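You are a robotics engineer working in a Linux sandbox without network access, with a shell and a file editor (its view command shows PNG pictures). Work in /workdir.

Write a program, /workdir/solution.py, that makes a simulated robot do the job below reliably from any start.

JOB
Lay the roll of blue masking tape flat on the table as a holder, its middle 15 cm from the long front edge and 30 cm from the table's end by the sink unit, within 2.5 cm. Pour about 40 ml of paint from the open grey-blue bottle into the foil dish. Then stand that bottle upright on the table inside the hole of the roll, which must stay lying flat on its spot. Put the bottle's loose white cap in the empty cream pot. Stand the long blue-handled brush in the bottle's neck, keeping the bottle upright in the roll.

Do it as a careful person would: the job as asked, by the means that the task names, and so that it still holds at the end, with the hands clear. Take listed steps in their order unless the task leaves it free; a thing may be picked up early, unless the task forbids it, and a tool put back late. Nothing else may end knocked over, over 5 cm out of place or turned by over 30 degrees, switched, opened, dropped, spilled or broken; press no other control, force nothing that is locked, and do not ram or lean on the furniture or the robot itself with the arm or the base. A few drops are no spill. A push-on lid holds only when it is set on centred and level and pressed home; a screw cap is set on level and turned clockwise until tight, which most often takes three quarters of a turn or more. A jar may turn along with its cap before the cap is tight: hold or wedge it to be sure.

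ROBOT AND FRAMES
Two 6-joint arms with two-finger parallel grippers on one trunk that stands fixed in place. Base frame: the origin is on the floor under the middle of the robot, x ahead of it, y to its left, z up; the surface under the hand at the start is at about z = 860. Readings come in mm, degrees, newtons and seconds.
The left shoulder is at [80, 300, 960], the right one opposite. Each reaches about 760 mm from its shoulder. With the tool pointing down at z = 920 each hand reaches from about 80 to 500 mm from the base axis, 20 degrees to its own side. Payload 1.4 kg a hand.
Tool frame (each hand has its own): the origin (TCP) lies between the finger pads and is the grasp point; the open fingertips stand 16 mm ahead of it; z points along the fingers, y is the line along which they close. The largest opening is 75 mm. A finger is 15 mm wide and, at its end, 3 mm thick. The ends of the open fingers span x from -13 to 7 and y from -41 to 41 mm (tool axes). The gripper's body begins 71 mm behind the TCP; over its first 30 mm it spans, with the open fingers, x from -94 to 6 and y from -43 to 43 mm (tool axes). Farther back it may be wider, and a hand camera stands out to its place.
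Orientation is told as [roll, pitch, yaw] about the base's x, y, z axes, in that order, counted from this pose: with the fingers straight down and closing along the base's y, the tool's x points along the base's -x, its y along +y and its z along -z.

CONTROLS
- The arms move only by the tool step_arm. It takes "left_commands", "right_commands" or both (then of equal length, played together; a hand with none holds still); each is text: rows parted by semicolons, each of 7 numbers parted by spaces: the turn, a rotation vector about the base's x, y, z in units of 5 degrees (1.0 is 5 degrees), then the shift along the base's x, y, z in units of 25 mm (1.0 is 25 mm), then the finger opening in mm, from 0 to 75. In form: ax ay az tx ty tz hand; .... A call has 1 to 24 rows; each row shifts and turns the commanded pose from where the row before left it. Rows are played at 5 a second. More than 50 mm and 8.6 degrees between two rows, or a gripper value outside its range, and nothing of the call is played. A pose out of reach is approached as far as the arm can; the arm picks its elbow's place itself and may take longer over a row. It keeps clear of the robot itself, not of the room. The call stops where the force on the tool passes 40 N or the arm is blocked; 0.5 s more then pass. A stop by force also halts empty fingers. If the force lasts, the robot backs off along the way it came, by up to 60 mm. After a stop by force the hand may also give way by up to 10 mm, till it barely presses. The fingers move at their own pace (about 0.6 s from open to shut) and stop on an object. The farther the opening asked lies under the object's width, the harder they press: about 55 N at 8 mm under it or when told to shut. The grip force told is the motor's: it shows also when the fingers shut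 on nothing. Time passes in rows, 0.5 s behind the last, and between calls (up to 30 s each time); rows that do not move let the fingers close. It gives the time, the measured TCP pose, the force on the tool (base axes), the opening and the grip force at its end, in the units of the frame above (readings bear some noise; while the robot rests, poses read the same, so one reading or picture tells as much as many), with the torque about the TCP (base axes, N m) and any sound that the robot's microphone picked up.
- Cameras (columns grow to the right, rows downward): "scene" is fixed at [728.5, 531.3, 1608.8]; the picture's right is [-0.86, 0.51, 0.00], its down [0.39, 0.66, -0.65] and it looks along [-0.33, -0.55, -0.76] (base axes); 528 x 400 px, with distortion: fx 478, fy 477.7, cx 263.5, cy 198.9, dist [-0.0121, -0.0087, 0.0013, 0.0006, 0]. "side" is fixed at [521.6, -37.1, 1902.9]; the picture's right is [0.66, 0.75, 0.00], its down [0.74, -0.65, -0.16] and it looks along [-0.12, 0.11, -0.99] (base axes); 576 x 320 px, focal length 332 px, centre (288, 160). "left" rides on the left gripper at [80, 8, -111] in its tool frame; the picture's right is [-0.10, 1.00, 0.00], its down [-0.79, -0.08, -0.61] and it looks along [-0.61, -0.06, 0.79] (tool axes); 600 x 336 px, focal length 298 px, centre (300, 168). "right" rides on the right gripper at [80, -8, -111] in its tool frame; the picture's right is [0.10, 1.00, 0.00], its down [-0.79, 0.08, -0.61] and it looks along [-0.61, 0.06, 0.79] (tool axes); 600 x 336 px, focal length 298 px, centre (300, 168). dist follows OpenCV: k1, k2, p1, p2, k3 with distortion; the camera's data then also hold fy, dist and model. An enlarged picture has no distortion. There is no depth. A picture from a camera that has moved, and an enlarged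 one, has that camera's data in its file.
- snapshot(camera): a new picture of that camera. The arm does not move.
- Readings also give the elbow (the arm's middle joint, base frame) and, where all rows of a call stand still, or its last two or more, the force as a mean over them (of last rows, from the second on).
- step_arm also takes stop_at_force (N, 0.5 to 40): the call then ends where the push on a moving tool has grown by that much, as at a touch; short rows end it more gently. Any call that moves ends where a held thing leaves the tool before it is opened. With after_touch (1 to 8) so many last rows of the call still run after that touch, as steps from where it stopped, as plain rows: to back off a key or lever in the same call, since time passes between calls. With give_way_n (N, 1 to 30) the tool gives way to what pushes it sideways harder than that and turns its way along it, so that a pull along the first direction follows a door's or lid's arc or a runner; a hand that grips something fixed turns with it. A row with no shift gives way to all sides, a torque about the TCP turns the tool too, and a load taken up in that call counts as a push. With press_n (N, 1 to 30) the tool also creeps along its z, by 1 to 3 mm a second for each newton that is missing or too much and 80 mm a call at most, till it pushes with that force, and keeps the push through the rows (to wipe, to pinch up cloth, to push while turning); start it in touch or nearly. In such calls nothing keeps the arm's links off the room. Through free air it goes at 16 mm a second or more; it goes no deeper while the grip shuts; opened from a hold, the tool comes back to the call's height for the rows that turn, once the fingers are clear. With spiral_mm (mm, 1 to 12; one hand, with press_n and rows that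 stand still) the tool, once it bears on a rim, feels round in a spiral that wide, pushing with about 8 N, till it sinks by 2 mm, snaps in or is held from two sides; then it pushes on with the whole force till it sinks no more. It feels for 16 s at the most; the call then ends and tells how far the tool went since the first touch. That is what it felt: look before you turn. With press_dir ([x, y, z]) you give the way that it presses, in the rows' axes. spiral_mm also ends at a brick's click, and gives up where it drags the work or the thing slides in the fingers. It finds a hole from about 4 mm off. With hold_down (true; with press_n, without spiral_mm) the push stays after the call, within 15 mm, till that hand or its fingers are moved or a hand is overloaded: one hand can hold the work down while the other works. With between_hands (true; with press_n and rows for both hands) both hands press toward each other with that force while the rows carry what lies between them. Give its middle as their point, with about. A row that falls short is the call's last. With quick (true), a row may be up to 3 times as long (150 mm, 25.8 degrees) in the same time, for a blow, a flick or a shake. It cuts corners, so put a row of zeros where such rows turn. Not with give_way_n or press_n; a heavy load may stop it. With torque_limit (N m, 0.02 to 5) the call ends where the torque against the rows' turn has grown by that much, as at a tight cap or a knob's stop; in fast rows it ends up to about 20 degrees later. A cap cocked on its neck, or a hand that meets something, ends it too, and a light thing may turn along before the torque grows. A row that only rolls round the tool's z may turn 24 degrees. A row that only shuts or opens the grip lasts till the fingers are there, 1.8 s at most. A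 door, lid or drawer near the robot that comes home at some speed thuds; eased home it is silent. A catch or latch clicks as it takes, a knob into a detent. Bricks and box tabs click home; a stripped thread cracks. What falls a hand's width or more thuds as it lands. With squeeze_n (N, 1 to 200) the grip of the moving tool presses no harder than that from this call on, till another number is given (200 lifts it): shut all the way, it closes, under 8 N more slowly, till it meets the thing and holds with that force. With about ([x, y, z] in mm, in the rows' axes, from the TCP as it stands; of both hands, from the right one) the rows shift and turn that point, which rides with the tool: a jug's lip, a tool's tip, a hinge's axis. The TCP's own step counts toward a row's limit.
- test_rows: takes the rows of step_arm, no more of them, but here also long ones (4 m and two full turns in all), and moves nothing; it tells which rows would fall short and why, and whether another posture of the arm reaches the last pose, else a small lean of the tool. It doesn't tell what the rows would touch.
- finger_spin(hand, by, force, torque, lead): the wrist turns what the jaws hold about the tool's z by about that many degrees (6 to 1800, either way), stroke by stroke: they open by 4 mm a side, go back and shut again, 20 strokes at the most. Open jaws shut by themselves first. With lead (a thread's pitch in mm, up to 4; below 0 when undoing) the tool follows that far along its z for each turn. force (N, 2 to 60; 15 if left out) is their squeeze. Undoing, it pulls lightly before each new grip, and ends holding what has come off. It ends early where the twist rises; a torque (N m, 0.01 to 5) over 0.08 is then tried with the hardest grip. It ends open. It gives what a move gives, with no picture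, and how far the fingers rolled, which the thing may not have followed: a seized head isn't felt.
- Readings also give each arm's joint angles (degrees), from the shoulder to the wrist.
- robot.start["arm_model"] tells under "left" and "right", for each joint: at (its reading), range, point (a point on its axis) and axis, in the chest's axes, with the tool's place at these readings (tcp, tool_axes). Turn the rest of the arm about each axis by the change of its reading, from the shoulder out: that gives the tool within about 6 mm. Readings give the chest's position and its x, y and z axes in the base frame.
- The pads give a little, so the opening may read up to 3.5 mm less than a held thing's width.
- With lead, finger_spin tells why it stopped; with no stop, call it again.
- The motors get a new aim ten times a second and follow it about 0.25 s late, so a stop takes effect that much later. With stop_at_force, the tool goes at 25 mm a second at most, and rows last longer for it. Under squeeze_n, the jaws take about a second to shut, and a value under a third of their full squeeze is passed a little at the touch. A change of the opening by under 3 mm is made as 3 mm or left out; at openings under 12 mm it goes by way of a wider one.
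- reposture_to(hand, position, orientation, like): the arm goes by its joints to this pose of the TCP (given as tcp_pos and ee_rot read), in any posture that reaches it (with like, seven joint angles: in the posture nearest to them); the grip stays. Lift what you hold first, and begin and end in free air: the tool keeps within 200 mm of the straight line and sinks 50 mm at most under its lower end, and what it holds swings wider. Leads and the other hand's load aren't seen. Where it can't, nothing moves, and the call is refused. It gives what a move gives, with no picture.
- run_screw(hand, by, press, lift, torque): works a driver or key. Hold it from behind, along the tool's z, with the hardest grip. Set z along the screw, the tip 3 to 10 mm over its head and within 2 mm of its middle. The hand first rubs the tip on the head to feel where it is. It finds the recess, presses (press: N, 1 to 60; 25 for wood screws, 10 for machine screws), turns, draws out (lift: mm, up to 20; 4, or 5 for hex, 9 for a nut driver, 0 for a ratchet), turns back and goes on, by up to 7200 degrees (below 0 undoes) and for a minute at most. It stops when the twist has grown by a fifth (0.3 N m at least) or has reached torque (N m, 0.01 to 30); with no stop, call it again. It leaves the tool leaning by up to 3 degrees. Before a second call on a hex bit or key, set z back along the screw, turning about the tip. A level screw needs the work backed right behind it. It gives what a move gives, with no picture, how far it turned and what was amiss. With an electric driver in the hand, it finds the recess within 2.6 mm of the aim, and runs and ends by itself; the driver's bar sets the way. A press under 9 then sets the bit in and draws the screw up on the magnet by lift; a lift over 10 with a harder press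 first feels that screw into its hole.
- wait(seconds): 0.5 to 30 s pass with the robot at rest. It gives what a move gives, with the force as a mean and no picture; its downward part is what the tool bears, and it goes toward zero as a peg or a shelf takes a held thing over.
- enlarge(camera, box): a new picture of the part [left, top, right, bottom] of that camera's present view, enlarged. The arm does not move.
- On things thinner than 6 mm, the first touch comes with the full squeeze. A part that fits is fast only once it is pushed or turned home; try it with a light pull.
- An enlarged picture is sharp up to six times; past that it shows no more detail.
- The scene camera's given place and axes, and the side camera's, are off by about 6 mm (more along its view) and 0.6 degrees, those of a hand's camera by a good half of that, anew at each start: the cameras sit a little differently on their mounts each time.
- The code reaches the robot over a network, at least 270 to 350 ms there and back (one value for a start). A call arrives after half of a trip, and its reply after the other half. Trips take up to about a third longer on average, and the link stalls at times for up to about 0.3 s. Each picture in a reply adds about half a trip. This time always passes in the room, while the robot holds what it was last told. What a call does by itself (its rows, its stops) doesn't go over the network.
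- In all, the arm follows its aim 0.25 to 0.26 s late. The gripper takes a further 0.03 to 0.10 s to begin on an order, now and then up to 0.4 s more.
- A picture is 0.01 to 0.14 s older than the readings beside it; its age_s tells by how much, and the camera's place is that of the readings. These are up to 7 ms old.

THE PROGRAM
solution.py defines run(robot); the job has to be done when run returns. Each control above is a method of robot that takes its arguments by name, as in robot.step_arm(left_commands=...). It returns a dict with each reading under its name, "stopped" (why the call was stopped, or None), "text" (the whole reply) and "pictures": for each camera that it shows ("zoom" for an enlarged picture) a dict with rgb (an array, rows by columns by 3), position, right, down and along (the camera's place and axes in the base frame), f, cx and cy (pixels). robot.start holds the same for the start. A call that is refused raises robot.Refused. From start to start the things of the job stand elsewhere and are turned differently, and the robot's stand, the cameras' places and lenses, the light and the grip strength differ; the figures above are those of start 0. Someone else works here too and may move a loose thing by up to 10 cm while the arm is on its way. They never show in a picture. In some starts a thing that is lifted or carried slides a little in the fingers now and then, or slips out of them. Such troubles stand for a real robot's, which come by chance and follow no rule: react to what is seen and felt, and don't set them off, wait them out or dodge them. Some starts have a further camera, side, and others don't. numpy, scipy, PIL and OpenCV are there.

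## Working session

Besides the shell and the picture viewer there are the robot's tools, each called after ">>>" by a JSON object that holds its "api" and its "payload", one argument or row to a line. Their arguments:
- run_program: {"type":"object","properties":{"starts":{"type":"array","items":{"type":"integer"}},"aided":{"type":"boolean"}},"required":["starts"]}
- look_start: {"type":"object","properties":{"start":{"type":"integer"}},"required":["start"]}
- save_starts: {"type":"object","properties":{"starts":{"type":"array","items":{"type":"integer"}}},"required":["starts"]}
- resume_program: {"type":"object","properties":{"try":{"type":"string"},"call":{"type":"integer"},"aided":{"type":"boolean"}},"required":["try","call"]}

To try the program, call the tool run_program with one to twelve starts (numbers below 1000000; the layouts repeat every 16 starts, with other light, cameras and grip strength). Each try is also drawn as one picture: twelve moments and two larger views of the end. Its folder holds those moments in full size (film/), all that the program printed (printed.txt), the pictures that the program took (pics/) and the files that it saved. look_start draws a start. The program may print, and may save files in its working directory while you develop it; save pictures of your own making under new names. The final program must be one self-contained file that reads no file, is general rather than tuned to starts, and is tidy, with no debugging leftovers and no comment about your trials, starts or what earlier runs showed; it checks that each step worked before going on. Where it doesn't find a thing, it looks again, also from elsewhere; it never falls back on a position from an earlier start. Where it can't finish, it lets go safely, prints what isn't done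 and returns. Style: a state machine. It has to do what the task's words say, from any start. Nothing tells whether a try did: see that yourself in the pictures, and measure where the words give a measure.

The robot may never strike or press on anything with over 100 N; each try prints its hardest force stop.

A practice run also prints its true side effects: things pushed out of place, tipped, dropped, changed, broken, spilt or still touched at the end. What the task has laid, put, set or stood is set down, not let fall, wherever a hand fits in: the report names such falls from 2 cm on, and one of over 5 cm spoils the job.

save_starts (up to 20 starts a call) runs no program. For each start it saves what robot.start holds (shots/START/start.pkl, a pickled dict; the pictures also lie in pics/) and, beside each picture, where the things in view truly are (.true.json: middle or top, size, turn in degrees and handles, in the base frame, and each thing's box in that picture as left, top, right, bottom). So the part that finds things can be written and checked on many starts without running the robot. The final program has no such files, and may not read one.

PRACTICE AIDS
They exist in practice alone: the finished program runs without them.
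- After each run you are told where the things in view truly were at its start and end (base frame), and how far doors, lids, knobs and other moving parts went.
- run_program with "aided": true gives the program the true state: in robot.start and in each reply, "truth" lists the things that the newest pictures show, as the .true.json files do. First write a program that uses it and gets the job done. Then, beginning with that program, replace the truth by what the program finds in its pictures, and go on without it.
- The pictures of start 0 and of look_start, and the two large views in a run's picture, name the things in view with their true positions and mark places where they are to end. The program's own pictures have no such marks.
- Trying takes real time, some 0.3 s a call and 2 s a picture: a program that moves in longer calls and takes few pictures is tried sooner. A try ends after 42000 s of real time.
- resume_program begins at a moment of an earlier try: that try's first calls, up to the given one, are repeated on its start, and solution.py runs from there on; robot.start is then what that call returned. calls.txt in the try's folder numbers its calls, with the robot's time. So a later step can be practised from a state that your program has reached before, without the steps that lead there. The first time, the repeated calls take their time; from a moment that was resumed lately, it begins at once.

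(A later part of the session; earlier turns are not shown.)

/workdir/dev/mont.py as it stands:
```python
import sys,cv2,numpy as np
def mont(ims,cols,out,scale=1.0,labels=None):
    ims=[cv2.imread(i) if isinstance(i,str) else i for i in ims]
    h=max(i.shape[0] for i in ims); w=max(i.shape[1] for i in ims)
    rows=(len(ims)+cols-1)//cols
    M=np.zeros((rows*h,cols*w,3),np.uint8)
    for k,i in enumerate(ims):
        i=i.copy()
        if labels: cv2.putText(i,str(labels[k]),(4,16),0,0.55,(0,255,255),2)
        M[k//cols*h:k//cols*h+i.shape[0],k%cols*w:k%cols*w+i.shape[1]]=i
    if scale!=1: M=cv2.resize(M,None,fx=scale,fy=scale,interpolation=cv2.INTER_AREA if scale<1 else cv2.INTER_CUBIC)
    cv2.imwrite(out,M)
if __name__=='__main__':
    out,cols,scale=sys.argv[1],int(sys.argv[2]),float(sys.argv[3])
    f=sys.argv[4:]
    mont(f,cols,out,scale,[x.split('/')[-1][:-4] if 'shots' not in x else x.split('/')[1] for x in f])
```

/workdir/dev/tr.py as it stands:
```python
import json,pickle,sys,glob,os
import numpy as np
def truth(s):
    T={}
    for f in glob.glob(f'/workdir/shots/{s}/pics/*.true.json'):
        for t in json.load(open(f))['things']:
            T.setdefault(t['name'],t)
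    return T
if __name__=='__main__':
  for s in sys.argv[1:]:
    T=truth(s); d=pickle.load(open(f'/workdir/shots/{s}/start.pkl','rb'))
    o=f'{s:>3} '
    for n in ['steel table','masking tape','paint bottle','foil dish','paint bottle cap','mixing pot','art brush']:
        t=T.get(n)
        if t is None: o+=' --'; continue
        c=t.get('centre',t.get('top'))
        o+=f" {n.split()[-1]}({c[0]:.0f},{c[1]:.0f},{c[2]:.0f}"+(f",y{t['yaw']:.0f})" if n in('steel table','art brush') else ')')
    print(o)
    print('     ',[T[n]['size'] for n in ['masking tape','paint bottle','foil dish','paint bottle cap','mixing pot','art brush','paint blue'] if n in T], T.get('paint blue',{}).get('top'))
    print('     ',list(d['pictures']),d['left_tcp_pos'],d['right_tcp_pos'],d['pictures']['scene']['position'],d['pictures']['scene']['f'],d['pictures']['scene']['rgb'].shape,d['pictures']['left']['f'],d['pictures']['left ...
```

>>> {"api": "run_program", "payload": {
  "starts": [0],
  "aided": true
}}

```text
start 0: the program ran to its end; ended at 10 s after 13 calls; force stops 0; side effects: none; picture: runs/002_start0/film.png
truly, at the start (base frame, mm): masking tape middle [429.0, 254.0, 872.0], turned -107.0 degrees; steel table top [830.0, -250.0, 860.0], turned -180.0 degrees; paint bottle middle [463.0, -26.0, 933.0], turned -78.0 degrees; foil dish middle [529.0, -161.0, 872.0], turned -64.0 degrees; paint bottle cap middle [450.0, 50.0, 868.0], turned -180.0 degrees; mixing pot middle [601.0, -13.0, 890.0], turned 173.0 degrees; art brush middle [497.0, -334.0, 865.0], turned 30.0 degrees; paint blue top [463.0, -26.0, 864.0], turned -78.0 degrees; glue stick middle [690.0, -270.0, 904.0], turned -90.0 degrees; glue stick cap middle [690.0, -270.0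, 943.0], turned -90.0 degrees; rubber stamp middle [690.0, -370.0, 899.0], turned -102.0 degrees; blunt pencil middle [721.0, -208.0, 864.0], turned -82.0 degrees; blunt pencil middle [708.0, -172.0, 864.0], turned -91.0 degrees; blunt pencil middle [728.0, -141.0, 864.0], turned -97.0 degrees; wooden plaque middle [710.0, -490.0, 864.0], turned -180.0 degrees; blank card middle [712.0, -55.0, 860.0], turned -173.0 degrees
truly, at the end (base frame, mm): masking tape middle [429.0, 254.0, 872.0], turned -107.0 degrees; steel table top [830.0, -250.0, 860.0], turned -180.0 degrees; paint bottle middle [463.0, -26.0, 933.0], turned -78.0 degrees; foil dish middle [529.0, -161.0, 872.0], turned -64.0 degrees; paint bottle cap middle [450.0, 50.0, 868.0], turned -180.0 degrees; mixing pot middle [601.0, -13.0, 890.0], turned 173.0 degrees; art brush middle [497.0, -334.0, 865.0], turned 30.0 degrees; paint blue top [463.0, -26.0, 864.0], turned -78.0 degrees; glue stick cap middle [690.0, -270.0, 943.0], turned -90.0 degrees; glue stick middle [690.0, -270.0, 904.0], turned -90.0 degrees; rubber stamp middle [690.0, -370.0, 899.0], turned -102.0 degrees; blunt pencil middle [708.0, -172.0, 864.0], turned -91.0 degrees; blunt pencil middle [721.0, -208.0, 864.0], turned -82.0 degrees; blunt pencil middle [728.0, -141.0, 864.0], turned -97.0 degrees; wooden plaque middle [710.0, -490.0, 864.0], turned -180.0 degrees; blank card middle [712.0, -55.0, 860.0], turned -173.0 degrees
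0.0, 884.0]}, {'name': 'paint bottle cap', 'centre': [450.0, 50.0, 868.0], 'size': [31.0, 31.0, 17.0], 'yaw': -180.0, 'tilt': 0, 'foot_top_z': [860.0, 877.0]}, {'name': 'mixing pot', 'centre': [601.0, -13.0, 890.0], 'size': [68.0, 66.0, 60.0], 'yaw': 173.0, 'tilt': 0, 'foot_top_z': [860.0, 920.0]}, {'name': 'art brush', 'centre': [497.0, -334.0, 865.0], 'size': [225.0, 9.0, 10.0], 'yaw': 30.0, 'tilt': 0, 'foot_top_z': [860.0, 870.0]}, {'name': 'paint blue', 'top': [463.0, -26.0, 864.0], 'size': [34.0, 34.0], 'yaw': -78.0}, {'name': 'glue stick cap', 'centre': [690.0, -270.0, 943.0], 'size': [26.0, 26.0, 29.0], 'yaw': -90.0, 'tilt': 0, 'foot_top_z': [928.0, 957.0]}, {'name': 'glue stick', 'centre': [690.0, -270.0, 904.0], 'size': [24.0, 24.0, 89.0], 'yaw': -90.0, 'tilt': 0, 'foot_top_z': [860.0, 949.0]}, {'name': 'rubber stamp', 'centre': [690.0, -370.0, 899.0], 'size': [40.0, 40.0, 78.0], 'yaw': -102.0, 'tilt': 0, 'foot_top_z': [860.0, 938.0]}, {'name': 'blunt pencil', 'centre': [708.0, -172.0, 864.0], 'size': [7.0, 7.0, 150.0], 'yaw': -91.0, 'tilt': 90, 'foot_top_z': [859.0, 869.0]}, {'name': 'blunt pencil', 'centre': [721.0, -208.0, 864.0], 'size': [7.0, 7.0, 150.0], 'yaw': -82.0, 'tilt': 90, 'foot_top_z': [859.0, 869.0]}, {'name': 'blunt pencil', 'centre': [728.0, -141.0, 864.0], 'size': [7.0, 7.0, 150.0], 'yaw': -97.0, 'tilt': 90, 'foot_top_z': [859.0, 869.0]}, {'name': 'wooden plaque', 'centre': [710.0, -490.0, 864.0], 'size': [100.0, 80.0, 8.0], 'yaw': -180.0, 'tilt': 0, 'foot_top_z': [860.0, 868.0]}, {'name': 'blank card', 'centre': [712.0, -55.0, 860.0], 'size': [125.0, 78.0, 1.0], 'yaw': -173.0, 'tilt': 0, 'foot_top_z': [860.0, 861.0]}], 'pictures': {}}
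t: 8.8
left_tcp_pos: [305.7, 300.6, 1035.0]
left_ee_rot: [-0.2, -0.6, 0.1]
left_ft_force: [-2.4, -0.3, -0.7]
left_mean force: [-1.55, 0.15, -0.87]
left_ft_torque: [0.05, -0.01, 0.02]
left_finger_gap: 75.0
left_grip_force: 0.0
left_joint angles: [-0.3, 4.4, 0.0, 87.3, 87.7, 89.8, -0.2]
left_elbow: [99.9, 300.0, 1222.9]
right_tcp_pos: [395.1, -299.4, 1007.6]
right_ee_rot: [0.3, 0.3, 0.1]
right_ft_force: [0.0, 0.1, -0.9]
right_mean force: [-0.31, -0.01, -1.02]
right_ft_torque: [0.02, -0.01, 0.01]
right_finger_gap: 75.0
right_grip_force: 0.0
right_joint angles: [0.0, 25.3, 0.0, 67.3, 87.7, 89.7, -0.2]
right_elbow: [193.0, -300.0, 1199.2]
chest position: [-0.1, -0.0, 960.0]
chest axes: [[1.0, 0.0, 0.0], [0.0, 1.0, 0.0], [0.0, 0.0, 1.0]]
taken dict_keys(['stopped', 'text', 'taken', 'truth', 'pictures'])
```

```bash
cd /workdir; ls runs/002_start0 runs/002_start0/pics; cut -c1-700 runs/002_start0/printed.txt | grep -v '^left_\|^right_\|^chest' | head -40; cat runs/002_start0/calls.txt | cut -c1-200
```

```text
runs/002_start0:
calls.txt
film
film.png
pics
printed.txt
solution.py

runs/002_start0/pics:
000_left.json
000_left.png
000_right.json
000_right.png
000_scene.json
000_scene.png
000_side.json
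000_side.png
002_zoom.json
002_zoom.png
003_zoom.json
003_zoom.png
004_zoom.json
004_zoom.png
005_zoom.json
005_zoom.png
006_zoom.json
006_zoom.png
007_zoom.json
007_zoom.png
008_zoom.json
008_zoom.png
010_zoom.json
010_zoom.png
011_zoom.json
011_zoom.png
014_left.json
014_left.png
/workdir/runs/002_start0 ['.link', 'solution.py', 'printed.txt', 'pics'] 3.13.15 (main, Aug  5 2026, 12:25:43) [GCC 15.3.0] True
['Refused', 'start']
<class 'list'> [{'name': 'masking tape', 'centre': [429.0, 254.0, 872.0], 'size': [112.0, 112.0, 25.0], 'yaw': -107.0, 'tilt': 0, 'foot_top_z': [860.0, 885.0]}, {'name': 'steel table', 'top': [830.0, -250.0, 860.0], 'size': [880.0, 1240.0], 'yaw': -180.0}, {'name': 'paint bottle', 'centre': [463.0, -26.0, 933.0], 
t: 1.7
right hand out of reach, approached as far as the arm can: row 4 (row 4: joint 4 at its end (1 is at the shoulder); short by 24.0 mm and 0.0 degrees)
left joints allow a turn about the tool's z of: [0.0, 0.0]
right joints allow a turn about the tool's z of: [120.0, -120.0]
dict_keys(['stopped', 'text', 't', 'left_tcp_pos', 'left_ee_rot', 'left_ft_force', 'left_ft_torque', 'left_finger_gap', 'left_grip_force', 'left_joint angles', 'left_elbow', 'right_tcp_pos', 'right_ee_rot', 'right_ft_force', 'right_ft_torque', 'right_finger_gap', 'right_grip_force', 'right_joint angles', 'right_elbow', 'right hand out of reach, approached as far as the arm can', "left joints allow a turn about the tool's z of", "right joints allow a turn about the tool's z of", 'chest position', 'chest axes', 'truth', 'pictures']) dict_keys([])
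masking tape 4.33 times; it has an f, cx and cy of its own {'position': array([ 728.5,  531.3, 1608.8]), 'right': array([-0.8588,  0.5124,  0.    ]), 'down': array([ 0.3914,  0.656 , -0.6453]), 'along': array([-0.3307, -0.5542, -0.7639]), 'f': 2071.9, 'cx': -26.6, 'cy': -247.8, 'age_s': 0.044, 'rgb': (399, 528, 3)} dict_keys(['stopped', 'text', '4.33 times; it has an f, cx and cy of its own', 'truth', 'pictures'])
paint bottle 3.73 times; it has an f, cx and cy of its own {'position': array([ 728.5,  531.3, 1608.8]), 'right': array([-0.8588,  0.5124,  0.    ]), 'down': array([ 0.3914,  0.656 , -0.6453]), 'along': array([-0.3307, -0.5542, -0.7639]), 'f': 1781.0, 'cx': 379.6, 'cy': 268.3, 'age_s': 0.045, 'rgb': (399, 528, 3)} dict_keys(['stopped', 'text', '3.73 times; it has an f, cx and cy of its own', 'truth', 'pictures'])
foil dish 4.85 times; it has an f, cx and cy of its own {'position': array([ 728.5,  531.3, 1608.8]), 'right': array([-0.8588,  0.5124,  0.    ]), 'down': array([ 0.3914,  0.656 , -0.6453]), 'along': array([-0.3307, -0.5542, -0.7639]), 'f': 2318.2, 'cx': 689.0, 'cy': 330.5, 'age_s': 0.03, 'rgb': (399, 528, 3)} dict_keys(['stopped', 'text', '4.85 times; it has an f, cx and cy of its own', 'truth', 'pictures'])
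paint bottle cap 6.65 times; it has an f, cx and cy of its own {'position': array([ 728.5,  531.3, 1608.8]), 'right': array([-0.8588,  0.5124,  0.    ]), 'down': array([ 0.3914,  0.656 , -0.6453]), 'along': array([-0.3307, -0.5542, -0.7639]), 'f': 3178.9, 'cx': 294.0, 'cy': 19.1, 'age_s': 0.028, 'rgb': (399, 528, 3)} dict_keys(['stopped', 'text', '6.65 times; it has an f, cx and cy of its own', 'truth', 'pictures'])
mixing pot 6.65 times; it has an f, cx and cy of its own {'position': array([ 728.5,  531.3, 1608.8]), 'right': array([-0.8588,  0.5124,  0.    ]), 'down': array([ 0.3914,  0.656 , -0.6453]), 'along': array([-0.3307, -0.5542, -0.7639]), 'f': 3178.9, 'cx': 872.9, 'cy': -0.7, 'age_s': 0.036, 'rgb': (399, 528, 3)} dict_keys(['stopped', 'text', '6.65 times; it has an f, cx and cy of its own', 'truth', 'pictures'])
art brush 2.96 times; it has an f, cx and cy of its own {'position': array([ 728.5,  531.3, 1608.8]), 'right': array([-0.8588,  0.5124,  0.    ]), 'down': array([ 0.3914,  0.656 , -0.6453]), 'along': array([-0.3307, -0.5542, -0.7639]), 'f': 1415.0, 'cx': 574.4, 'cy': 425.4, 'age_s': 0.04, 'rgb': (399, 528, 3)} dict_keys(['stopped', 'text', '2.96 times; it has an f, cx and cy of its own', 'truth', 'pictures'])
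paint bottle 4.57 times; it has an f, cx and cy of its own {'position': array([ 521.6,  -37.1, 1902.9]), 'right': array([0.6581, 0.7529, 0.    ]), 'down': array([ 0.7431, -0.6496, -0.1609]), 'along': array([-0.1211,  0.1059, -0.987 ]), 'f': 1519.9, 'cx': 338.3, 'cy': -4.6, 'age_s': 0.038, 'rgb': (320, 576, 3)} dict_keys(['stopped', 'text', '4.57 times; it has an f, cx and cy of its own', 'truth', 'pictures'])
foil dish 5.33 times; it has an f, cx and cy of its own {'position': array([ 521.6,  -37.1, 1902.9]), 'right': array([0.6581, 0.7529, 0.    ]), 'down': array([ 0.7431, -0.6496, -0.1609]), 'along': array([-0.1211,  0.1059, -0.987 ]), 'f': 1773.2, 'cx': 448.0, 'cy': -282.7, 'age_s': 0.022, 'rgb': (320, 576, 3)} dict_keys(['stopped', 'text', '5.33 times; it has an f, cx and cy of its own', 'truth', 'pictures'])
mixing pot 5.33 times; it has an f, cx and cy of its own {'position': array([ 521.6,  -37.1, 1902.9]), 'right': array([0.6581, 0.7529, 0.    ]), 'down': array([ 0.7431, -0.6496, -0.1609]), 'along': array([-0.1211,  0.1059, -0.987 ]), 'f': 1773.2, 'cx': 165.3, 'cy': -208.0, 'age_s': 0.047, 'rgb': (320, 576, 3)} dict_keys(['stopped', 'text', '5.33 times; it has an f, cx and cy of its own', 'truth', 'pictures'])
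{'stopped': None, 'text': 'left hand would fall short: row 1 (row 1: joint 4 at its end (1 is at the shoulder); short by 250.0 mm and 0.0 degrees; no clear posture reaches the last pose from here; it does with the tool turned by [0.0, -30.0, 0.0] degrees about the base axes)', 'left hand would fall short': 'row 1 (row 1: joint 4 at its end (1 is at the shoulder); short by 250.0 mm and 0.0 degrees; no clear posture reaches the last pose from here; it does with the tool turned by [0.0, -30.0, 0.0] degrees about the base axes)', 'truth': [{'name': 'masking tape', 'centre': [429.0, 254.0, 872.0], 'size': [112.0, 112.0, 25.0], 'yaw': -107.0, 'tilt': 0, 'foot_top_z': [860.0, 885.0]}, {'name': 'ste
t: 8.8
taken dict_keys(['stopped', 'text', 'taken', 'truth', 'pictures'])
1 1.7 s step_arm
2 2.0 s enlarge
3 2.5 s enlarge
4 3.1 s enlarge
5 3.6 s enlarge
6 4.2 s enlarge
7 4.7 s enlarge
8 5.3 s enlarge
9 5.8 s enlarge
10 6.4 s enlarge
11 7.0 s test_rows
12 8.8 s wait
13 9.2 s snapshot
```

```bash
cd /workdir; python3 dev/mont.py dev/m1.png 3 1 runs/002_start0/pics/*zoom.png
```

```text
(no output)
```

View /workdir/dev/m1.png

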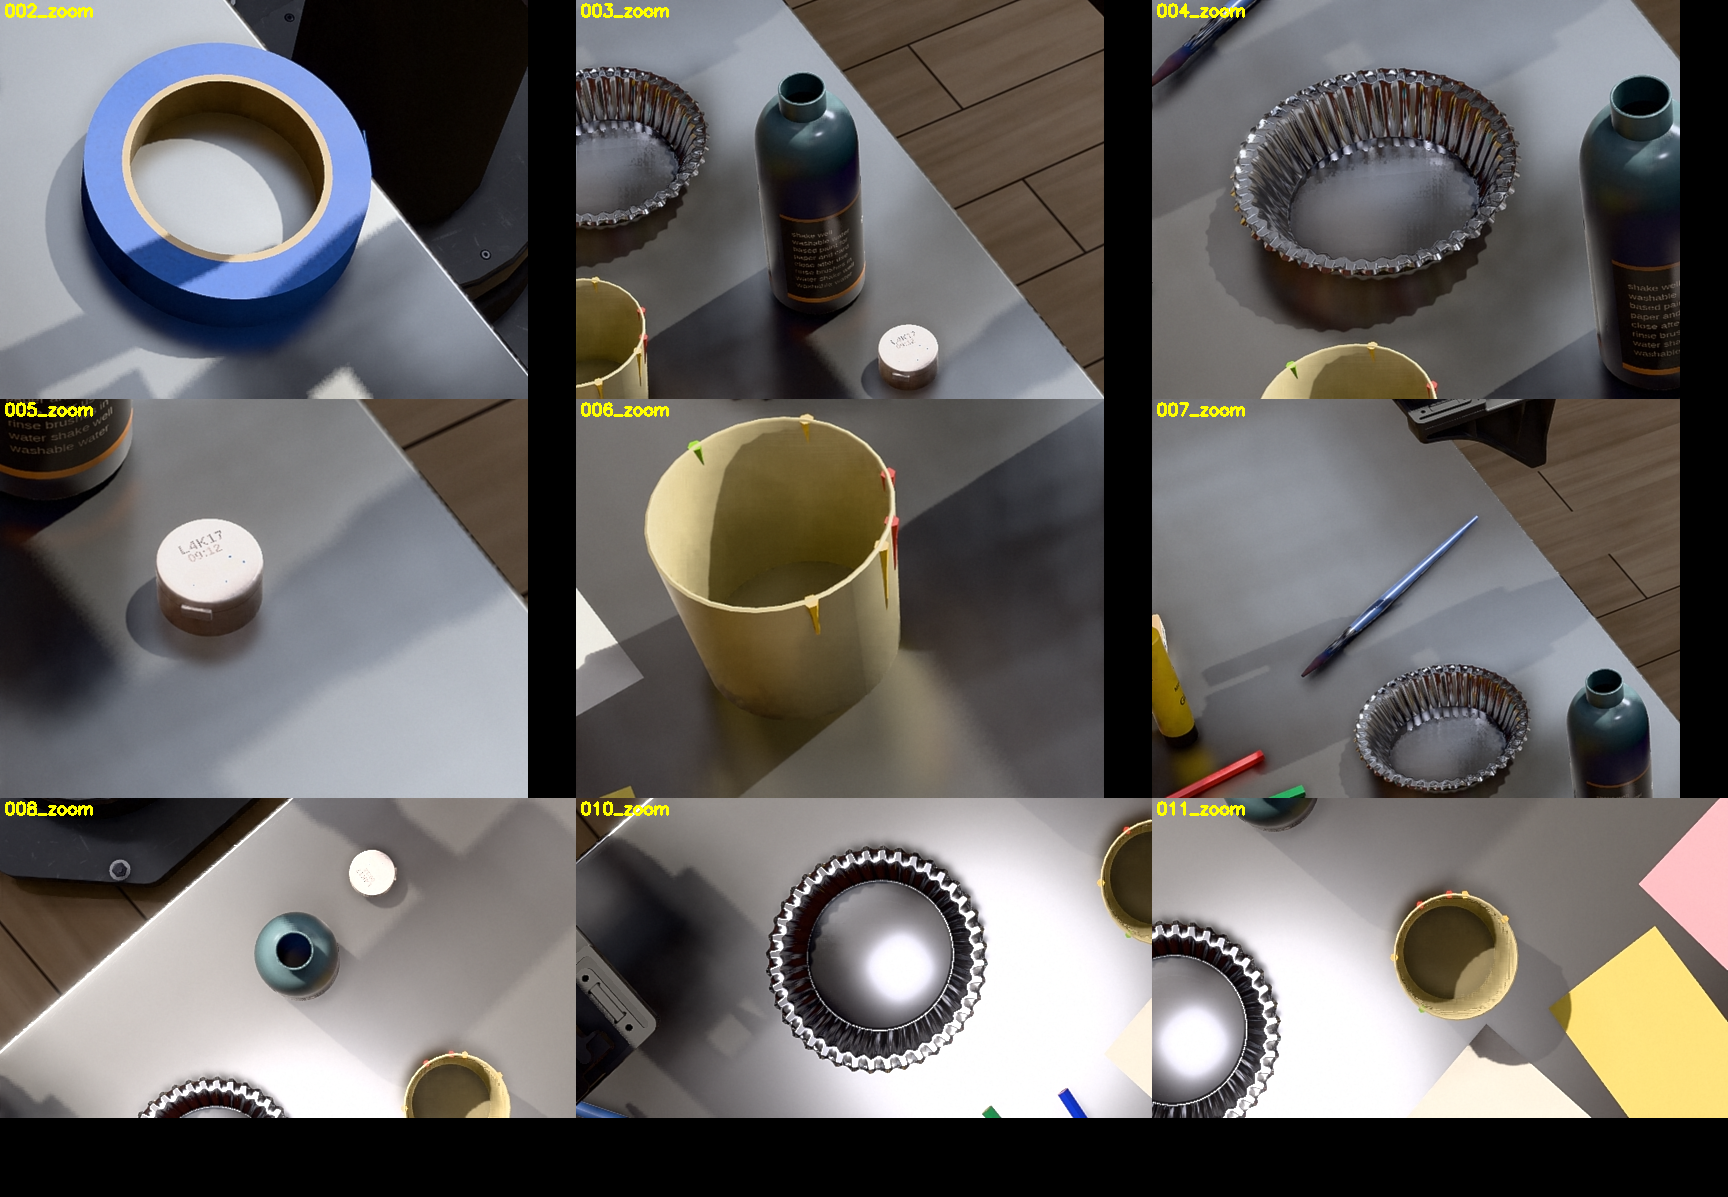

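```bash
cd /workdir
cat > dev/kin.py <<'E'
import numpy as np, pickle
from scipy.spatial.transform import Rotation as Rot
IDX=[0,1,3,4,5,6]
class Kin:
    def __init__(s,start,side):
        m=start['arm_model'][side]
        s.at=np.array(m['at'])[IDX]; s.rng=np.array(m['range'])[IDX]
        s.pt=np.array(m['point'])[IDX]+start['chest position']; s.ax=np.array(m['axis'])[IDX]
        s.ax/=np.linalg.norm(s.ax,axis=1)[:,None]
        s.tcp=np.array(m['tcp'])+start['chest position']
        s.R=Rot.from_matrix(np.array(m['tool_axes']).T).as_matrix()
    def fk(s,q,full=False):
        R=np.eye(3); t=np.zeros(3); P=[];A=[]
        for i in range(6):
            P.append(R@s.pt[i]+t); A.append(R@s.ax[i])
            a=np.radians(q[i]-s.at[i]); k=s.ax[i]
            K=np.array([[0,-k[2],k[1]],[k[2],0,-k[0]],[-k[1],k[0],0]])
            Ri=np.eye(3)+np.sin(a)*K+(1-np.cos(a))*K@K
            t=t+R@(s.pt[i]-Ri@s.pt[i]); R=R@Ri
        if full: return R@s.tcp+t,R@s.R,np.array(P),np.array(A)
        return R@s.tcp+t,R@s.R
    def ik(s,p,R,q0=None,margin=0,it=60):
        q=np.array(s.at if q0 is None else q0,float)
        lo,hi=s.rng[:,0]+margin,s.rng[:,1]-margin
        for _ in range(it):
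            pp,RR,P,A=s.fk(q,True)
            e=np.r_[p-pp,200*Rot.from_matrix(R@RR.T).as_rotvec()]
            if np.linalg.norm(e)<0.05: break
            J=np.vstack([np.cross(A,pp-P).T,200*A.T])
            dq=np.degrees(np.linalg.solve(J.T@J+25*np.eye(6),J.T@e))
            dq*=min(1,20/np.abs(dq).max())
            q=np.clip(q+dq,lo,hi)
        return q,np.linalg.norm(e)
R0=np.diag([-1.,1,-1])
def rpy(r): return Rot.from_euler('xyz',r,degrees=True).as_matrix()@R0
def tool(az,tilt,roll):
    return Rot.from_euler('z',az,degrees=True).as_matrix()@Rot.from_euler('y',-tilt,degrees=True).as_matrix()@R0@Rot.from_euler('z',roll,degrees=True).as_matrix()
if __name__=='__main__':
    st=pickle.load(open('/workdir/shots/0/start.pkl','rb'))
    K=Kin(st,'right')
    print(K.fk([0,25.3,67.3,87.7,89.7,-.2]))
    for z in [868,900,950,1000,1050,1100,1150,1200]:
        o=f'z={z}:'
        for roll in (0,90):
          for tilt in [0,15,30,45,60,75,90]:
            ok=[]
            q=None
            for r in range(200,800,10):
                q,e=K.ik(np.array([60.+r,-300,z]),tool(0,tilt,roll),None,3)
                if e<1: ok.append(r)
            o+=f' t{tilt}:{ok[0] if ok else 0}-{ok[-1] if ok else 0}'
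          o+='\n     r90'
        print(o[:-9])
E
python3 dev/kin.py
```

```text
(array([ 394.96871125, -299.24413136, 1007.38814765]), array([[-0.99998027, -0.00349394, -0.00522109],
       [-0.00352097,  0.99998039,  0.00517827],
       [ 0.0052029 ,  0.00519655, -0.99997296]]))
z=868: t0:200-460 t15:200-530 t30:200-600 t45:200-660 t60:280-710 t75:340-750 t90:530-770
     r90 t0:200-500 t15:200-570 t30:200-640 t45:240-690 t60:320-740 t75:410-760 t90:560-760
z=900: t0:200-440 t15:200-520 t30:200-590 t45:200-650 t60:200-710 t75:330-750 t90:490-770
     r90 t0:200-490 t15:200-560 t30:200-630 t45:200-690 t60:300-740 t75:350-760 t90:540-770
z=950: t0:200-400 t15:200-490 t30:200-570 t45:200-630 t60:200-700 t75:270-740 t90:360-770
     r90 t0:200-440 t15:200-540 t30:200-610 t45:200-680 t60:200-730 t75:330-760 t90:470-770
z=1000: t0:200-330 t15:200-460 t30:200-540 t45:200-610 t60:200-680 t75:200-730 t90:320-770
     r90 t0:200-370 t15:200-510 t30:200-590 t45:200-660 t60:200-710 t75:210-750 t90:350-770
z=1050: t0:0-0 t15:200-390 t30:200-500 t45:200-580 t60:200-660 t75:200-720 t90:230-750
     r90 t0:0-0 t15:200-450 t30:200-560 t45:200-630 t60:200-690 t75:200-740 t90:300-760
z=1100: t0:0-0 t15:0-0 t30:200-450 t45:200-540 t60:200-620 t75:200-690 t90:200-740
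     r90 t0:0-0 t15:0-0 t30:200-510 t45:200-600 t60:200-670 t75:200-720 t90:200-750
z=1150: t0:0-0 t15:0-0 t30:270-330 t45:200-490 t60:200-580 t75:200-660 t90:200-720
     r90 t0:0-0 t15:0-0 t30:240-440 t45:200-550 t60:200-640 t75:200-700 t90:200-730
z=1200: t0:0-0 t15:0-0 t30:0-0 t45:200-420 t60:200-530 t75:200-620 t90:200-690
     r90 t0:0-0 t15:0-0 t30:0-0 t45:200-500 t60:200-590 t75:200-670 t90:200-710
```

>>> {"api": "save_starts", "payload": {
  "starts": [16,17,18,19,20,21,22,23,1000,1001,1002,1003,50004,50005,50006,50007]
}}

```text
shots/16: start.pkl, pics/000_scene.true.json, pics/000_right.true.json, pics/000_left.true.json, pics/000_side.true.json
shots/17: start.pkl, pics/000_scene.true.json, pics/000_right.true.json, pics/000_left.true.json, pics/000_side.true.json
shots/18: start.pkl, pics/000_scene.true.json, pics/000_right.true.json, pics/000_left.true.json, pics/000_side.true.json
shots/19: start.pkl, pics/000_scene.true.json, pics/000_right.true.json, pics/000_left.true.json, pics/000_side.true.json
shots/20: start.pkl, pics/000_scene.true.json, pics/000_right.true.json, pics/000_left.true.json, pics/000_side.true.json
shots/21: start.pkl, pics/000_scene.true.json, pics/000_right.true.json, pics/000_left.true.json, pics/000_side.true.json
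shots/22: start.pkl, pics/000_scene.true.json, pics/000_right.true.json, pics/000_left.true.json, pics/000_side.true.json
shots/23: start.pkl, pics/000_scene.true.json, pics/000_right.true.json, pics/000_left.true.json, pics/000_side.true.json
shots/1000: start.pkl, pics/000_scene.true.json, pics/000_right.true.json, pics/000_left.true.json, pics/000_side.true.json
shots/1001: start.pkl, pics/000_scene.true.json, pics/000_right.true.json, pics/000_left.true.json, pics/000_side.true.json
shots/1002: start.pkl, pics/000_scene.true.json, pics/000_right.true.json, pics/000_left.true.json, pics/000_side.true.json
shots/1003: start.pkl, pics/000_scene.true.json, pics/000_right.true.json, pics/000_left.true.json, pics/000_side.true.json
shots/50004: start.pkl, pics/000_scene.true.json, pics/000_right.true.json, pics/000_left.true.json, pics/000_side.true.json
shots/50005: start.pkl, pics/000_scene.true.json, pics/000_right.true.json, pics/000_left.true.json, pics/000_side.true.json
shots/50006: start.pkl, pics/000_scene.true.json, pics/000_right.true.json, pics/000_left.true.json, pics/000_side.true.json
shots/50007: start.pkl, pics/000_scene.true.json, pics/000_right.true.json, pics/000_left.true.json, pics/000_side.true.json
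```

```bash
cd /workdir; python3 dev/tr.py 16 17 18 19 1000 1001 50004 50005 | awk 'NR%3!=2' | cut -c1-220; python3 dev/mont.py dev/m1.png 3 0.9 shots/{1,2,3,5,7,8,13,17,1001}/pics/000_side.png
```

```text
 16  table(830,-250,860,y-180) tape(429,254,872) bottle(463,-26,933) dish(529,-161,872) cap(450,50,868) pot(601,-13,890) brush(497,-334,865,y30)
      ['scene', 'right', 'left', 'side'] [307.2, 302.1, 886.3] [397.2, -299.5, 885.5] [1106.6 -181.3 1526. ] 526.4 (400, 528, 3) 298.0 (336, 600, 3)
 17  table(930,-300,860,y-180) tape(613,251,872) bottle(510,-187,933) dish(624,-187,872) cap(550,0,868) pot(690,-57,890) brush(645,-351,865,y160)
      ['scene', 'right', 'left', 'side'] [397.2, 302.2, 885.5] [396.4, -301.8, 884.4] [ 782.7  510.8 1683.6] 403.8 (400, 528, 3) 298.0 (336, 600, 3)
 18  table(880,-350,860,y-180) tape(521,187,872) bottle(479,-113,933) dish(550,-253,872) cap(500,-50,868) pot(595,-106,890) brush(526,-474,865,y19)
      ['scene', 'right', 'left', 'side'] [396.9, 301.2, 885.3] [398.1, -299.8, 884.6] [ 1035.2 -1294.1  2024.3] 528.6 (400, 528, 3) 298.0 (336, 600, 3)
 19  table(880,-300,860,y-180) tape(496,246,872) bottle(483,-60,933) dish(537,-220,872) cap(500,0,868) pot(651,-57,890) brush(583,-337,865,y173)
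      ['scene', 'right', 'left', 'side'] [396.8, 301.2, 885.4] [396.7, -302.8, 884.4] [ 539.9 1018.  1685.7] 528.6 (400, 528, 3) 298.0 (336, 600, 3)
1000  table(930,-300,860,y-180) tape(599,186,872) bottle(573,-81,933) dish(643,-218,872) cap(550,0,868) pot(687,-90,890) brush(586,-359,865,y152)
      ['scene', 'right', 'left', 'side'] [399.0, 297.5, 885.5] [397.8, -299.4, 884.3] [1019.7  851.2 1676.6] 528.6 (400, 528, 3) 298.0 (336, 600, 3)
1001  table(880,-350,860,y-180) tape(476,151,872) bottle(558,-88,933) dish(480,-303,872) cap(500,-50,868) pot(623,-192,890) brush(576,-434,865,y165)
      ['scene', 'right', 'left', 'side'] [397.3, 302.4, 886.2] [397.8, -302.9, 884.9] [ 1008.6 -1236.3  2065.8] 528.6 (400, 528, 3) 298.0 (336, 600, 3)
50004  table(880,-350,860,y-180) tape(560,224,872) bottle(482,-129,933) dish(526,-253,872) cap(500,-50,868) pot(645,-119,890) brush(486,-450,865,y-53)
      ['scene', 'right', 'left', 'side'] [397.6, 300.3, 885.0] [397.6, -300.7, 884.5] [1081.3 -869.9 1864.7] 528.6 (400, 528, 3) 298.0 (336, 600, 3)
50005  -- tape(566,180,872) bottle(519,-68,933) dish(487,-190,872) cap(500,0,868) pot(615,-56,890) brush(512,-399,865,y112)
      ['scene', 'right', 'left', 'side'] [398.9, 300.5, 885.1] [398.3, -299.8, 884.2] [1126.4 -500.1 1498.8] 509.8 (400, 528, 3) 298.0 (336, 600, 3)
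```

View /workdir/dev/m1.png

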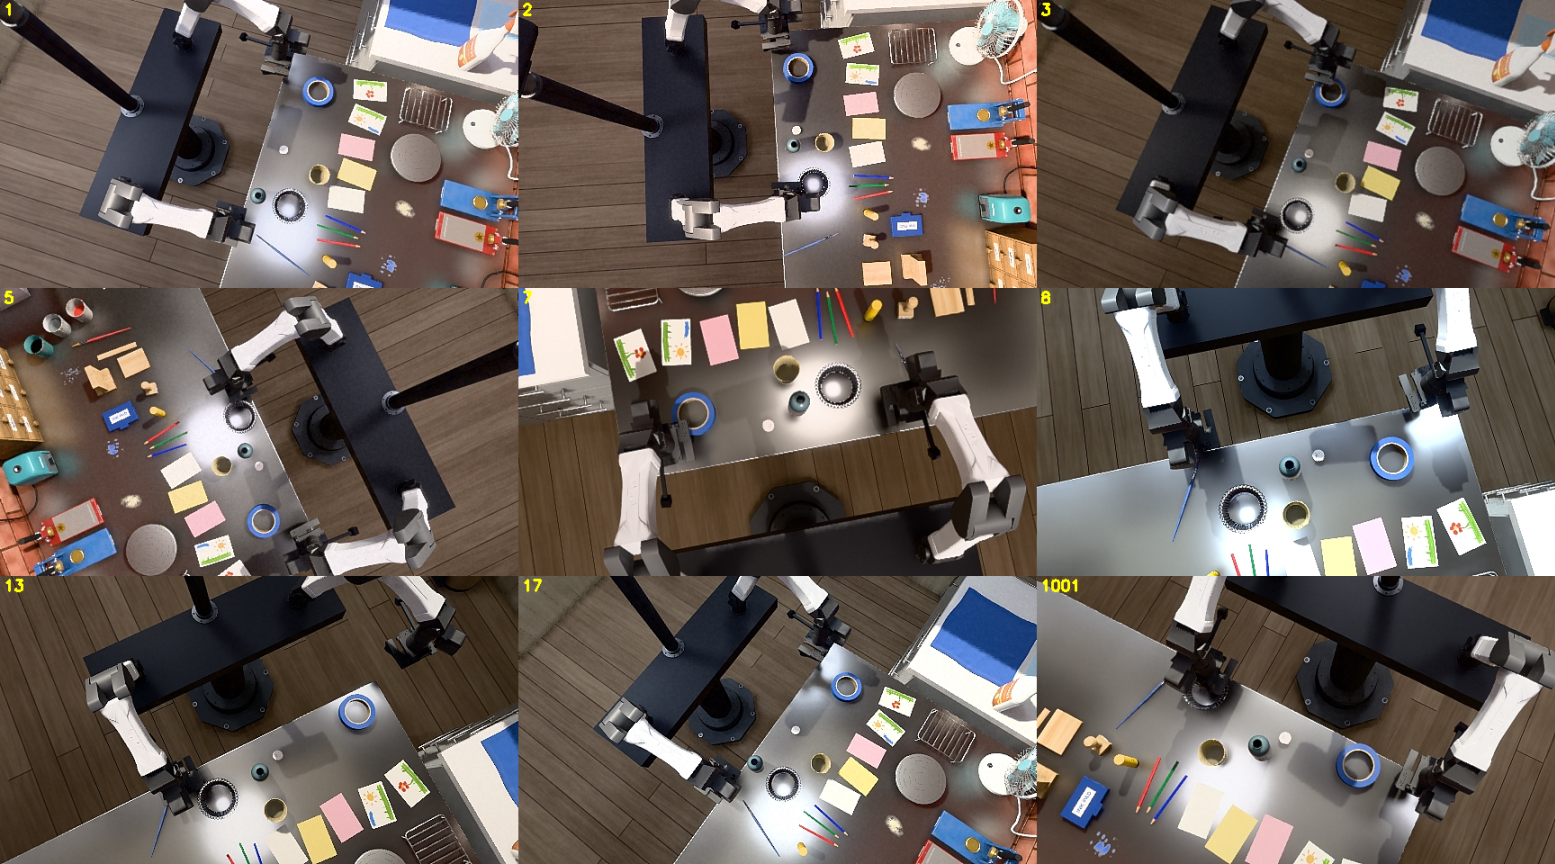

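```bash
cd /workdir
cat > dev/lib.py <<'E'
import numpy as np, pickle, sys
sys.path.insert(0,'/workdir/dev')
from kin import *
class Bot:
    def __init__(s,robot,start=None):
        s.r=robot; st=robot.start; s.last=st
        ref=st if 'arm_model' in st else pickle.load(open('/workdir/shots/0/start.pkl','rb'))
        s.K={h:Kin(ref,h) for h in('left','right')}
        s.cmd={h:(np.array(st[h+'_tcp_pos']),rpy(st[h+'_ee_rot'])) for h in s.K}
        s.gap={h:75 for h in s.K}; s.log=[]
        s.truth={}; s.note(st)
    def note(s,r):
        for t in r.get('truth',[]): s.truth[t['name']]=t
    def q(s,h): return np.array(s.last[h+'_joint angles'])[IDX]
    def pose(s,h): return np.array(s.last[h+'_tcp_pos']),rpy(s.last[h+'_ee_rot'])
    def play(s,h,poses,gap=None,**kw):
        if gap is not None: s.gap[h]=gap
        for k in range(0,len(poses),24):
            rows=[];p0,R0_=s.cmd[h]
            for p,R in poses[k:k+24]:
                rv=Rot.from_matrix(R@R0_.T).as_rotvec(degrees=True)/5
                rows.append(' '.join(f'{v:.4f}' for v in [*rv,*((p-p0)/25),s.gap[h]])); p0,R0_=p,R
            r=s.r.step_arm(**{h+'_commands':';'.join(rows)},**kw); s.last=r; s.cmd[h]=(p0,R0_); s.note(r)
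            ex=[l for l in r['text'].split('\n') if not l.startswith(('left_','right_','chest','t:','left joints','right joints'))]
            if ex or r['stopped']: print('  >',r['stopped'],ex)
            if r['stopped']:
                s.cmd[h]=s.pose(h); break
        return r
    def line(s,h,p,R=None,v=30,w=6,gap=None,hold=0,**kw):
        p0,R0_=s.cmd[h]; R=R0_ if R is None else R; p=np.array(p,float)
        rv=Rot.from_matrix(R@R0_.T).as_rotvec()
        n=max(1,int(np.ceil(max(np.linalg.norm(p-p0)/v,np.degrees(np.linalg.norm(rv))/w))))
        return s.play(h,[(p0+(p-p0)*k/n,Rot.from_rotvec(rv*k/n).as_matrix()@R0_) for k in range(1,n+1)]+[(p,R)]*hold,gap,**kw)
    def joint(s,h,p,R,hold=1,gap=None,**kw):
        K=s.K[h]; q0,_=K.ik(*s.cmd[h],s.q(h)); q1,e=K.ik(np.array(p,float),R,q0,2)
        if e>1: print('unreach',h,p,e); return None
        for n in range(1,200):
            P=[K.fk(q0+(q1-q0)*k/n) for k in range(n+1)]
            if all(np.linalg.norm(a[0]-b[0])<40 and Rot.from_matrix(a[1]@b[1].T).magnitude()<np.radians(7.5) for a,b in zip(P,P[1:])): break
        return s.play(h,P[1:]+[P[-1]]*hold,gap,**kw)
    def polar(s,h,az,r,z):
        return np.array([60+r*np.cos(np.radians(az)),(300 if h=='left' else -300)+r*np.sin(np.radians(az)),z])
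    def azr(s,h,p):
        d=np.array(p[:2])-[60,300 if h=='left' else -300]; return np.degrees(np.arctan2(d[1],d[0])),np.hypot(*d)
    def snap(s,cam,tag='',box=None):
        r=s.r.snapshot(camera=cam) if box is None else s.r.enlarge(camera=cam,box=[int(round(v)) for v in box])
        s.note(r); p=r['pictures'][cam if box is None else 'zoom']
        s.log.append(dict(cam=cam,tag=tag,pic=p,state={k:v for k,v in s.last.items() if k not in('pictures','truth','text')},cmd=dict(s.cmd),truth=dict(s.truth),zoom=box is not None))
        return p
    def save(s):
        pickle.dump(dict(log=s.log,start=s.r.start),open('log.pkl','wb'))
    def err(s,h):
        p,R=s.pose(h); return np.round(p-s.cmd[h][0],1),np.round(Rot.from_matrix(R@s.cmd[h][1].T).as_rotvec(degrees=True),1),s.last[h+'_ft_force']
def proj(p,X):
    d=np.asarray(X,float)-p['position']; z=d@p['along']
    return np.stack([p['cx']+p['f']*(d@p['right'])/z,p['cy']+p['f']*(d@p['down'])/z],-1)
def zbox(p,X,size):
    uv=proj(p,X); z=(np.array(X)-p['position'])@p['along']; H,W=p['rgb'].shape[:2]
    hh=min(max(size/2*p['f']/z,H/12),H/2); hw=hh*W/H
    u=np.clip(uv[0],hw,W-hw); v=np.clip(uv[1],hh,H-hh)
    return [u-hw,v-hh,u+hw,v+hh]
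E
cat > solution.py <<'E'
import sys; sys.path.insert(0,'/workdir/dev')
from lib import *
def run(robot):
    b=Bot(robot)
    for h in('left','right'):
        b.line(h,b.cmd[h][0]+[-30,0,110]); print(h,b.err(h))
        b.joint(h,b.polar(h,0,250,1050),tool(0,10,0))
    for h,sg in(('left',-1),('right',1)):
        for az,r,z,tl,ro,yw in [(0,250,1050,10,0,0),(15,250,1050,10,0,0),(30,250,1050,10,0,0),(30,330,1060,15,0,0),(30,250,1050,10,0,0),(15,250,1050,10,0,0),(30,200,1000,0,0,0),(30,300,1000,20,0,0),
             (30,300,1000,35,0,0),(30,300,960,45,0,0),(30,330,1120,35,0,0),(10,400,1080,25,-45,0),(0,480,1080,30,-80,0),(0,560,1090,45,-100,0),(40,420,1080,25,45,0),(45,500,1090,35,80,0),(20,300,1050,15,0,25),(20,300,1050,15,0,-25),(0,250,1050,10,0,0)]:
            R=tool(sg*az,tl,sg*ro); R=Rot.from_euler('z',sg*yw,degrees=True).as_matrix()@R
            if b.joint(h,b.polar(h,sg*az,r,z),R,hold=2) is None: continue
            print(h,az,r,z,tl,ro,b.err(h)); b.snap(h,(az,r,z,tl,ro,yw))
    b.snap('scene'); b.snap('side')
    b.save()
E
```

```text
(no output)
```

>>> {"api": "run_program", "payload": {
  "starts": [3],
  "aided": true
}}

```text
start 3: the program ran to its end; ended at 113 s after 82 calls; force stops 0; side effects: none; picture: runs/004_start3/film.png
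truly, at the start (base frame, mm): masking tape middle [496.0, 246.0, 872.0], turned 104.0 degrees; steel table top [880.0, -300.0, 860.0], turned -180.0 degrees; paint bottle middle [483.0, -60.0, 933.0], turned -177.0 degrees; foil dish middle [537.0, -220.0, 872.0], turned 9.0 degrees; paint bottle cap middle [500.0, 0.0, 868.0], turned -180.0 degrees; mixing pot middle [651.0, -57.0, 890.0], turned 75.0 degrees; art brush middle [583.0, -337.0, 865.0], turned 173.0 degrees; paint blue top [483.0, -60.0, 864.0], turned -177.0 degrees; glue stick middle [740.0, -320.0, 904.0], turned -90.0 degrees; glue stick cap middle [740.0, -320.0, 943.0], turned -90.0 degrees; flower painting middle [755.0, 320.0, 860.0], turned -169.0 degrees; rubber stamp middle [740.0, -420.0, 899.0], turned -102.0 degrees; blunt pencil middle [758.0, -222.0, 864.0], turned -91.0 degrees; blunt pencil middle [771.0, -258.0, 864.0], turned -82.0 degrees; sun painting middle [770.0, 205.0, 860.0], turned 172.0 degrees; blunt pencil middle [778.0, -191.0, 864.0], turned -97.0 degrees
truly, at the end (base frame, mm): masking tape middle [496.0, 246.0, 872.0], turned 104.0 degrees; steel table top [880.0, -300.0, 860.0], turned -180.0 degrees; paint bottle middle [483.0, -60.0, 933.0], turned -177.0 degrees; foil dish middle [537.0, -220.0, 872.0], turned 9.0 degrees; paint bottle cap middle [500.0, 0.0, 868.0], turned -180.0 degrees; mixing pot middle [651.0, -57.0, 890.0], turned 75.0 degrees; art brush middle [583.0, -337.0, 865.0], turned 173.0 degrees; paint blue top [483.0, -60.0, 864.0], turned -177.0 degrees; glue stick cap middle [740.0, -320.0, 943.0], turned -90.0 degrees
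truly, parts that move: turntable plate turns from 0 (shut) to 360 (open) degrees: 0 at the start, 0 to 0 on the way, 0 at the end; ink pad lid turns from 0 (shut) to 115 (open) degrees: -0 at the start, -0 to -0 on the way, -0 at the end
, [-3.9, -0.1, -3.4])
left 0 480 1080 30 -80 (array([-3.2, -1.3,  1.8]), array([-0.2,  0.1, -0.1]), [-1.3, -1.1, 0.9])
left 0 560 1090 45 -100 (array([-2.4, -1.6,  6. ]), array([-0.5, -0.5, -0.3]), [-2.1, -0.4, 0.3])
left 40 420 1080 25 45 (array([ 3. ,  0.9, -5.4]), array([0.6, 0.4, 0.1]), [1.6, -0.8, -0.5])
left 45 500 1090 35 80 (array([0.3, 6. , 1.3]), array([0.7, 0.2, 0.2]), [-3.6, 4.3, -3.9])
left 20 300 1050 15 0 (array([ 2.9, -3.3,  0.2]), array([ 0.3, -0.1, -0. ]), [3.1, -1.7, 2.2])
left 20 300 1050 15 0 (array([ 0.5, -0.9, -0.6]), array([-0.1,  0.1, -0.4]), [2.4, -2.0, 1.3])
left 0 250 1050 10 0 (array([ 2.9,  1.7, -1.5]), array([ 0.3, -0.2,  0.5]), [2.5, -0.6, 2.6])
right 0 250 1050 10 0 (array([ 2.4, -0.4, -0.5]), array([-0.3, -0.1,  0.1]), [1.8, -0.5, 0.0])
right 15 250 1050 10 0 (array([ 1.5,  0.3, -0.9]), array([-0.1, -0. , -0. ]), [2.0, -1.0, 1.5])
right 30 250 1050 10 0 (array([ 1.4,  0.4, -0.4]), array([ 0.1, -0. ,  0.1]), [1.2, 0.0, 0.2])
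right 30 330 1060 15 0 (array([-3. , -1.3, -1.2]), array([-0.2,  0.3,  0.1]), [-3.3, -2.7, -2.3])
right 30 250 1050 10 0 (array([ 3. ,  1.7, -0.4]), array([ 0.1, -0.1,  0.1]), [2.1, 1.0, 1.9])
right 15 250 1050 10 0 (array([ 1.2,  1.2, -0.1]), array([-0.1, -0. , -0.1]), [1.4, 1.5, 0.2])
right 30 200 1000 0 0 (array([ 0.8,  0.9, -1. ]), array([-0. ,  0.1,  0. ]), [2.2, 1.1, 1.3])
right 30 300 1000 20 0 (array([-4.2, -2. , -0.2]), array([-0.2,  0.5, -0.1]), [-2.3, -2.2, -1.8])
right 30 300 1000 35 0 (array([0.1, 0.4, 2.3]), array([ 0.1,  0.3, -0.1]), [2.1, 0.6, 4.1])
right 30 300 960 45 0 (array([0.9, 0.6, 2. ]), array([-0. ,  0.5, -0.3]), [2.4, 0.8, 2.1])
right 30 330 1120 35 0 (array([-1.4, -2. , -0.8]), array([ 0.2, -0.2, -0. ]), [-1.9, -1.7, -3.1])
right 10 400 1080 25 -45 (array([-0.5,  0.7,  1.9]), array([ 0.5, -0. ,  0.1]), [0.6, 1.0, 1.3])
right 0 480 1080 30 -80 (array([-3. ,  0.7,  2. ]), array([0.3, 0.2, 0.1]), [-2.1, 0.1, -0.8])
right 0 560 1090 45 -100 (array([-1.6,  3.5,  6.9]), array([ 0.6, -0.5,  0.2]), [-0.9, -0.3, 1.1])
right 40 420 1080 25 45 (array([ 4.1, -1.1, -7.2]), array([-0.6,  0.3,  0.2]), [1.4, -1.2, -2.0])
right 45 500 1090 35 80 (array([ 1.3, -2.7,  0.4]), array([-0.4, -0.2, -0. ]), [-3.6, -2.9, -2.7])
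right 20 300 1050 15 0 (array([1. , 0.8, 0.5]), array([-0.3,  0.1, -0.3]), [0.5, 0.0, -0.7])
right 20 300 1050 15 0 (array([ 0.1,  1.6, -2. ]), array([0. , 0.4, 0.4]), [2.5, 0.4, 1.0])
right 0 250 1050 10 0 (array([ 1.3,  0.3, -0.4]), array([-0.2,  0. , -0.4]), [5.6, 1.1, 4.4])
```

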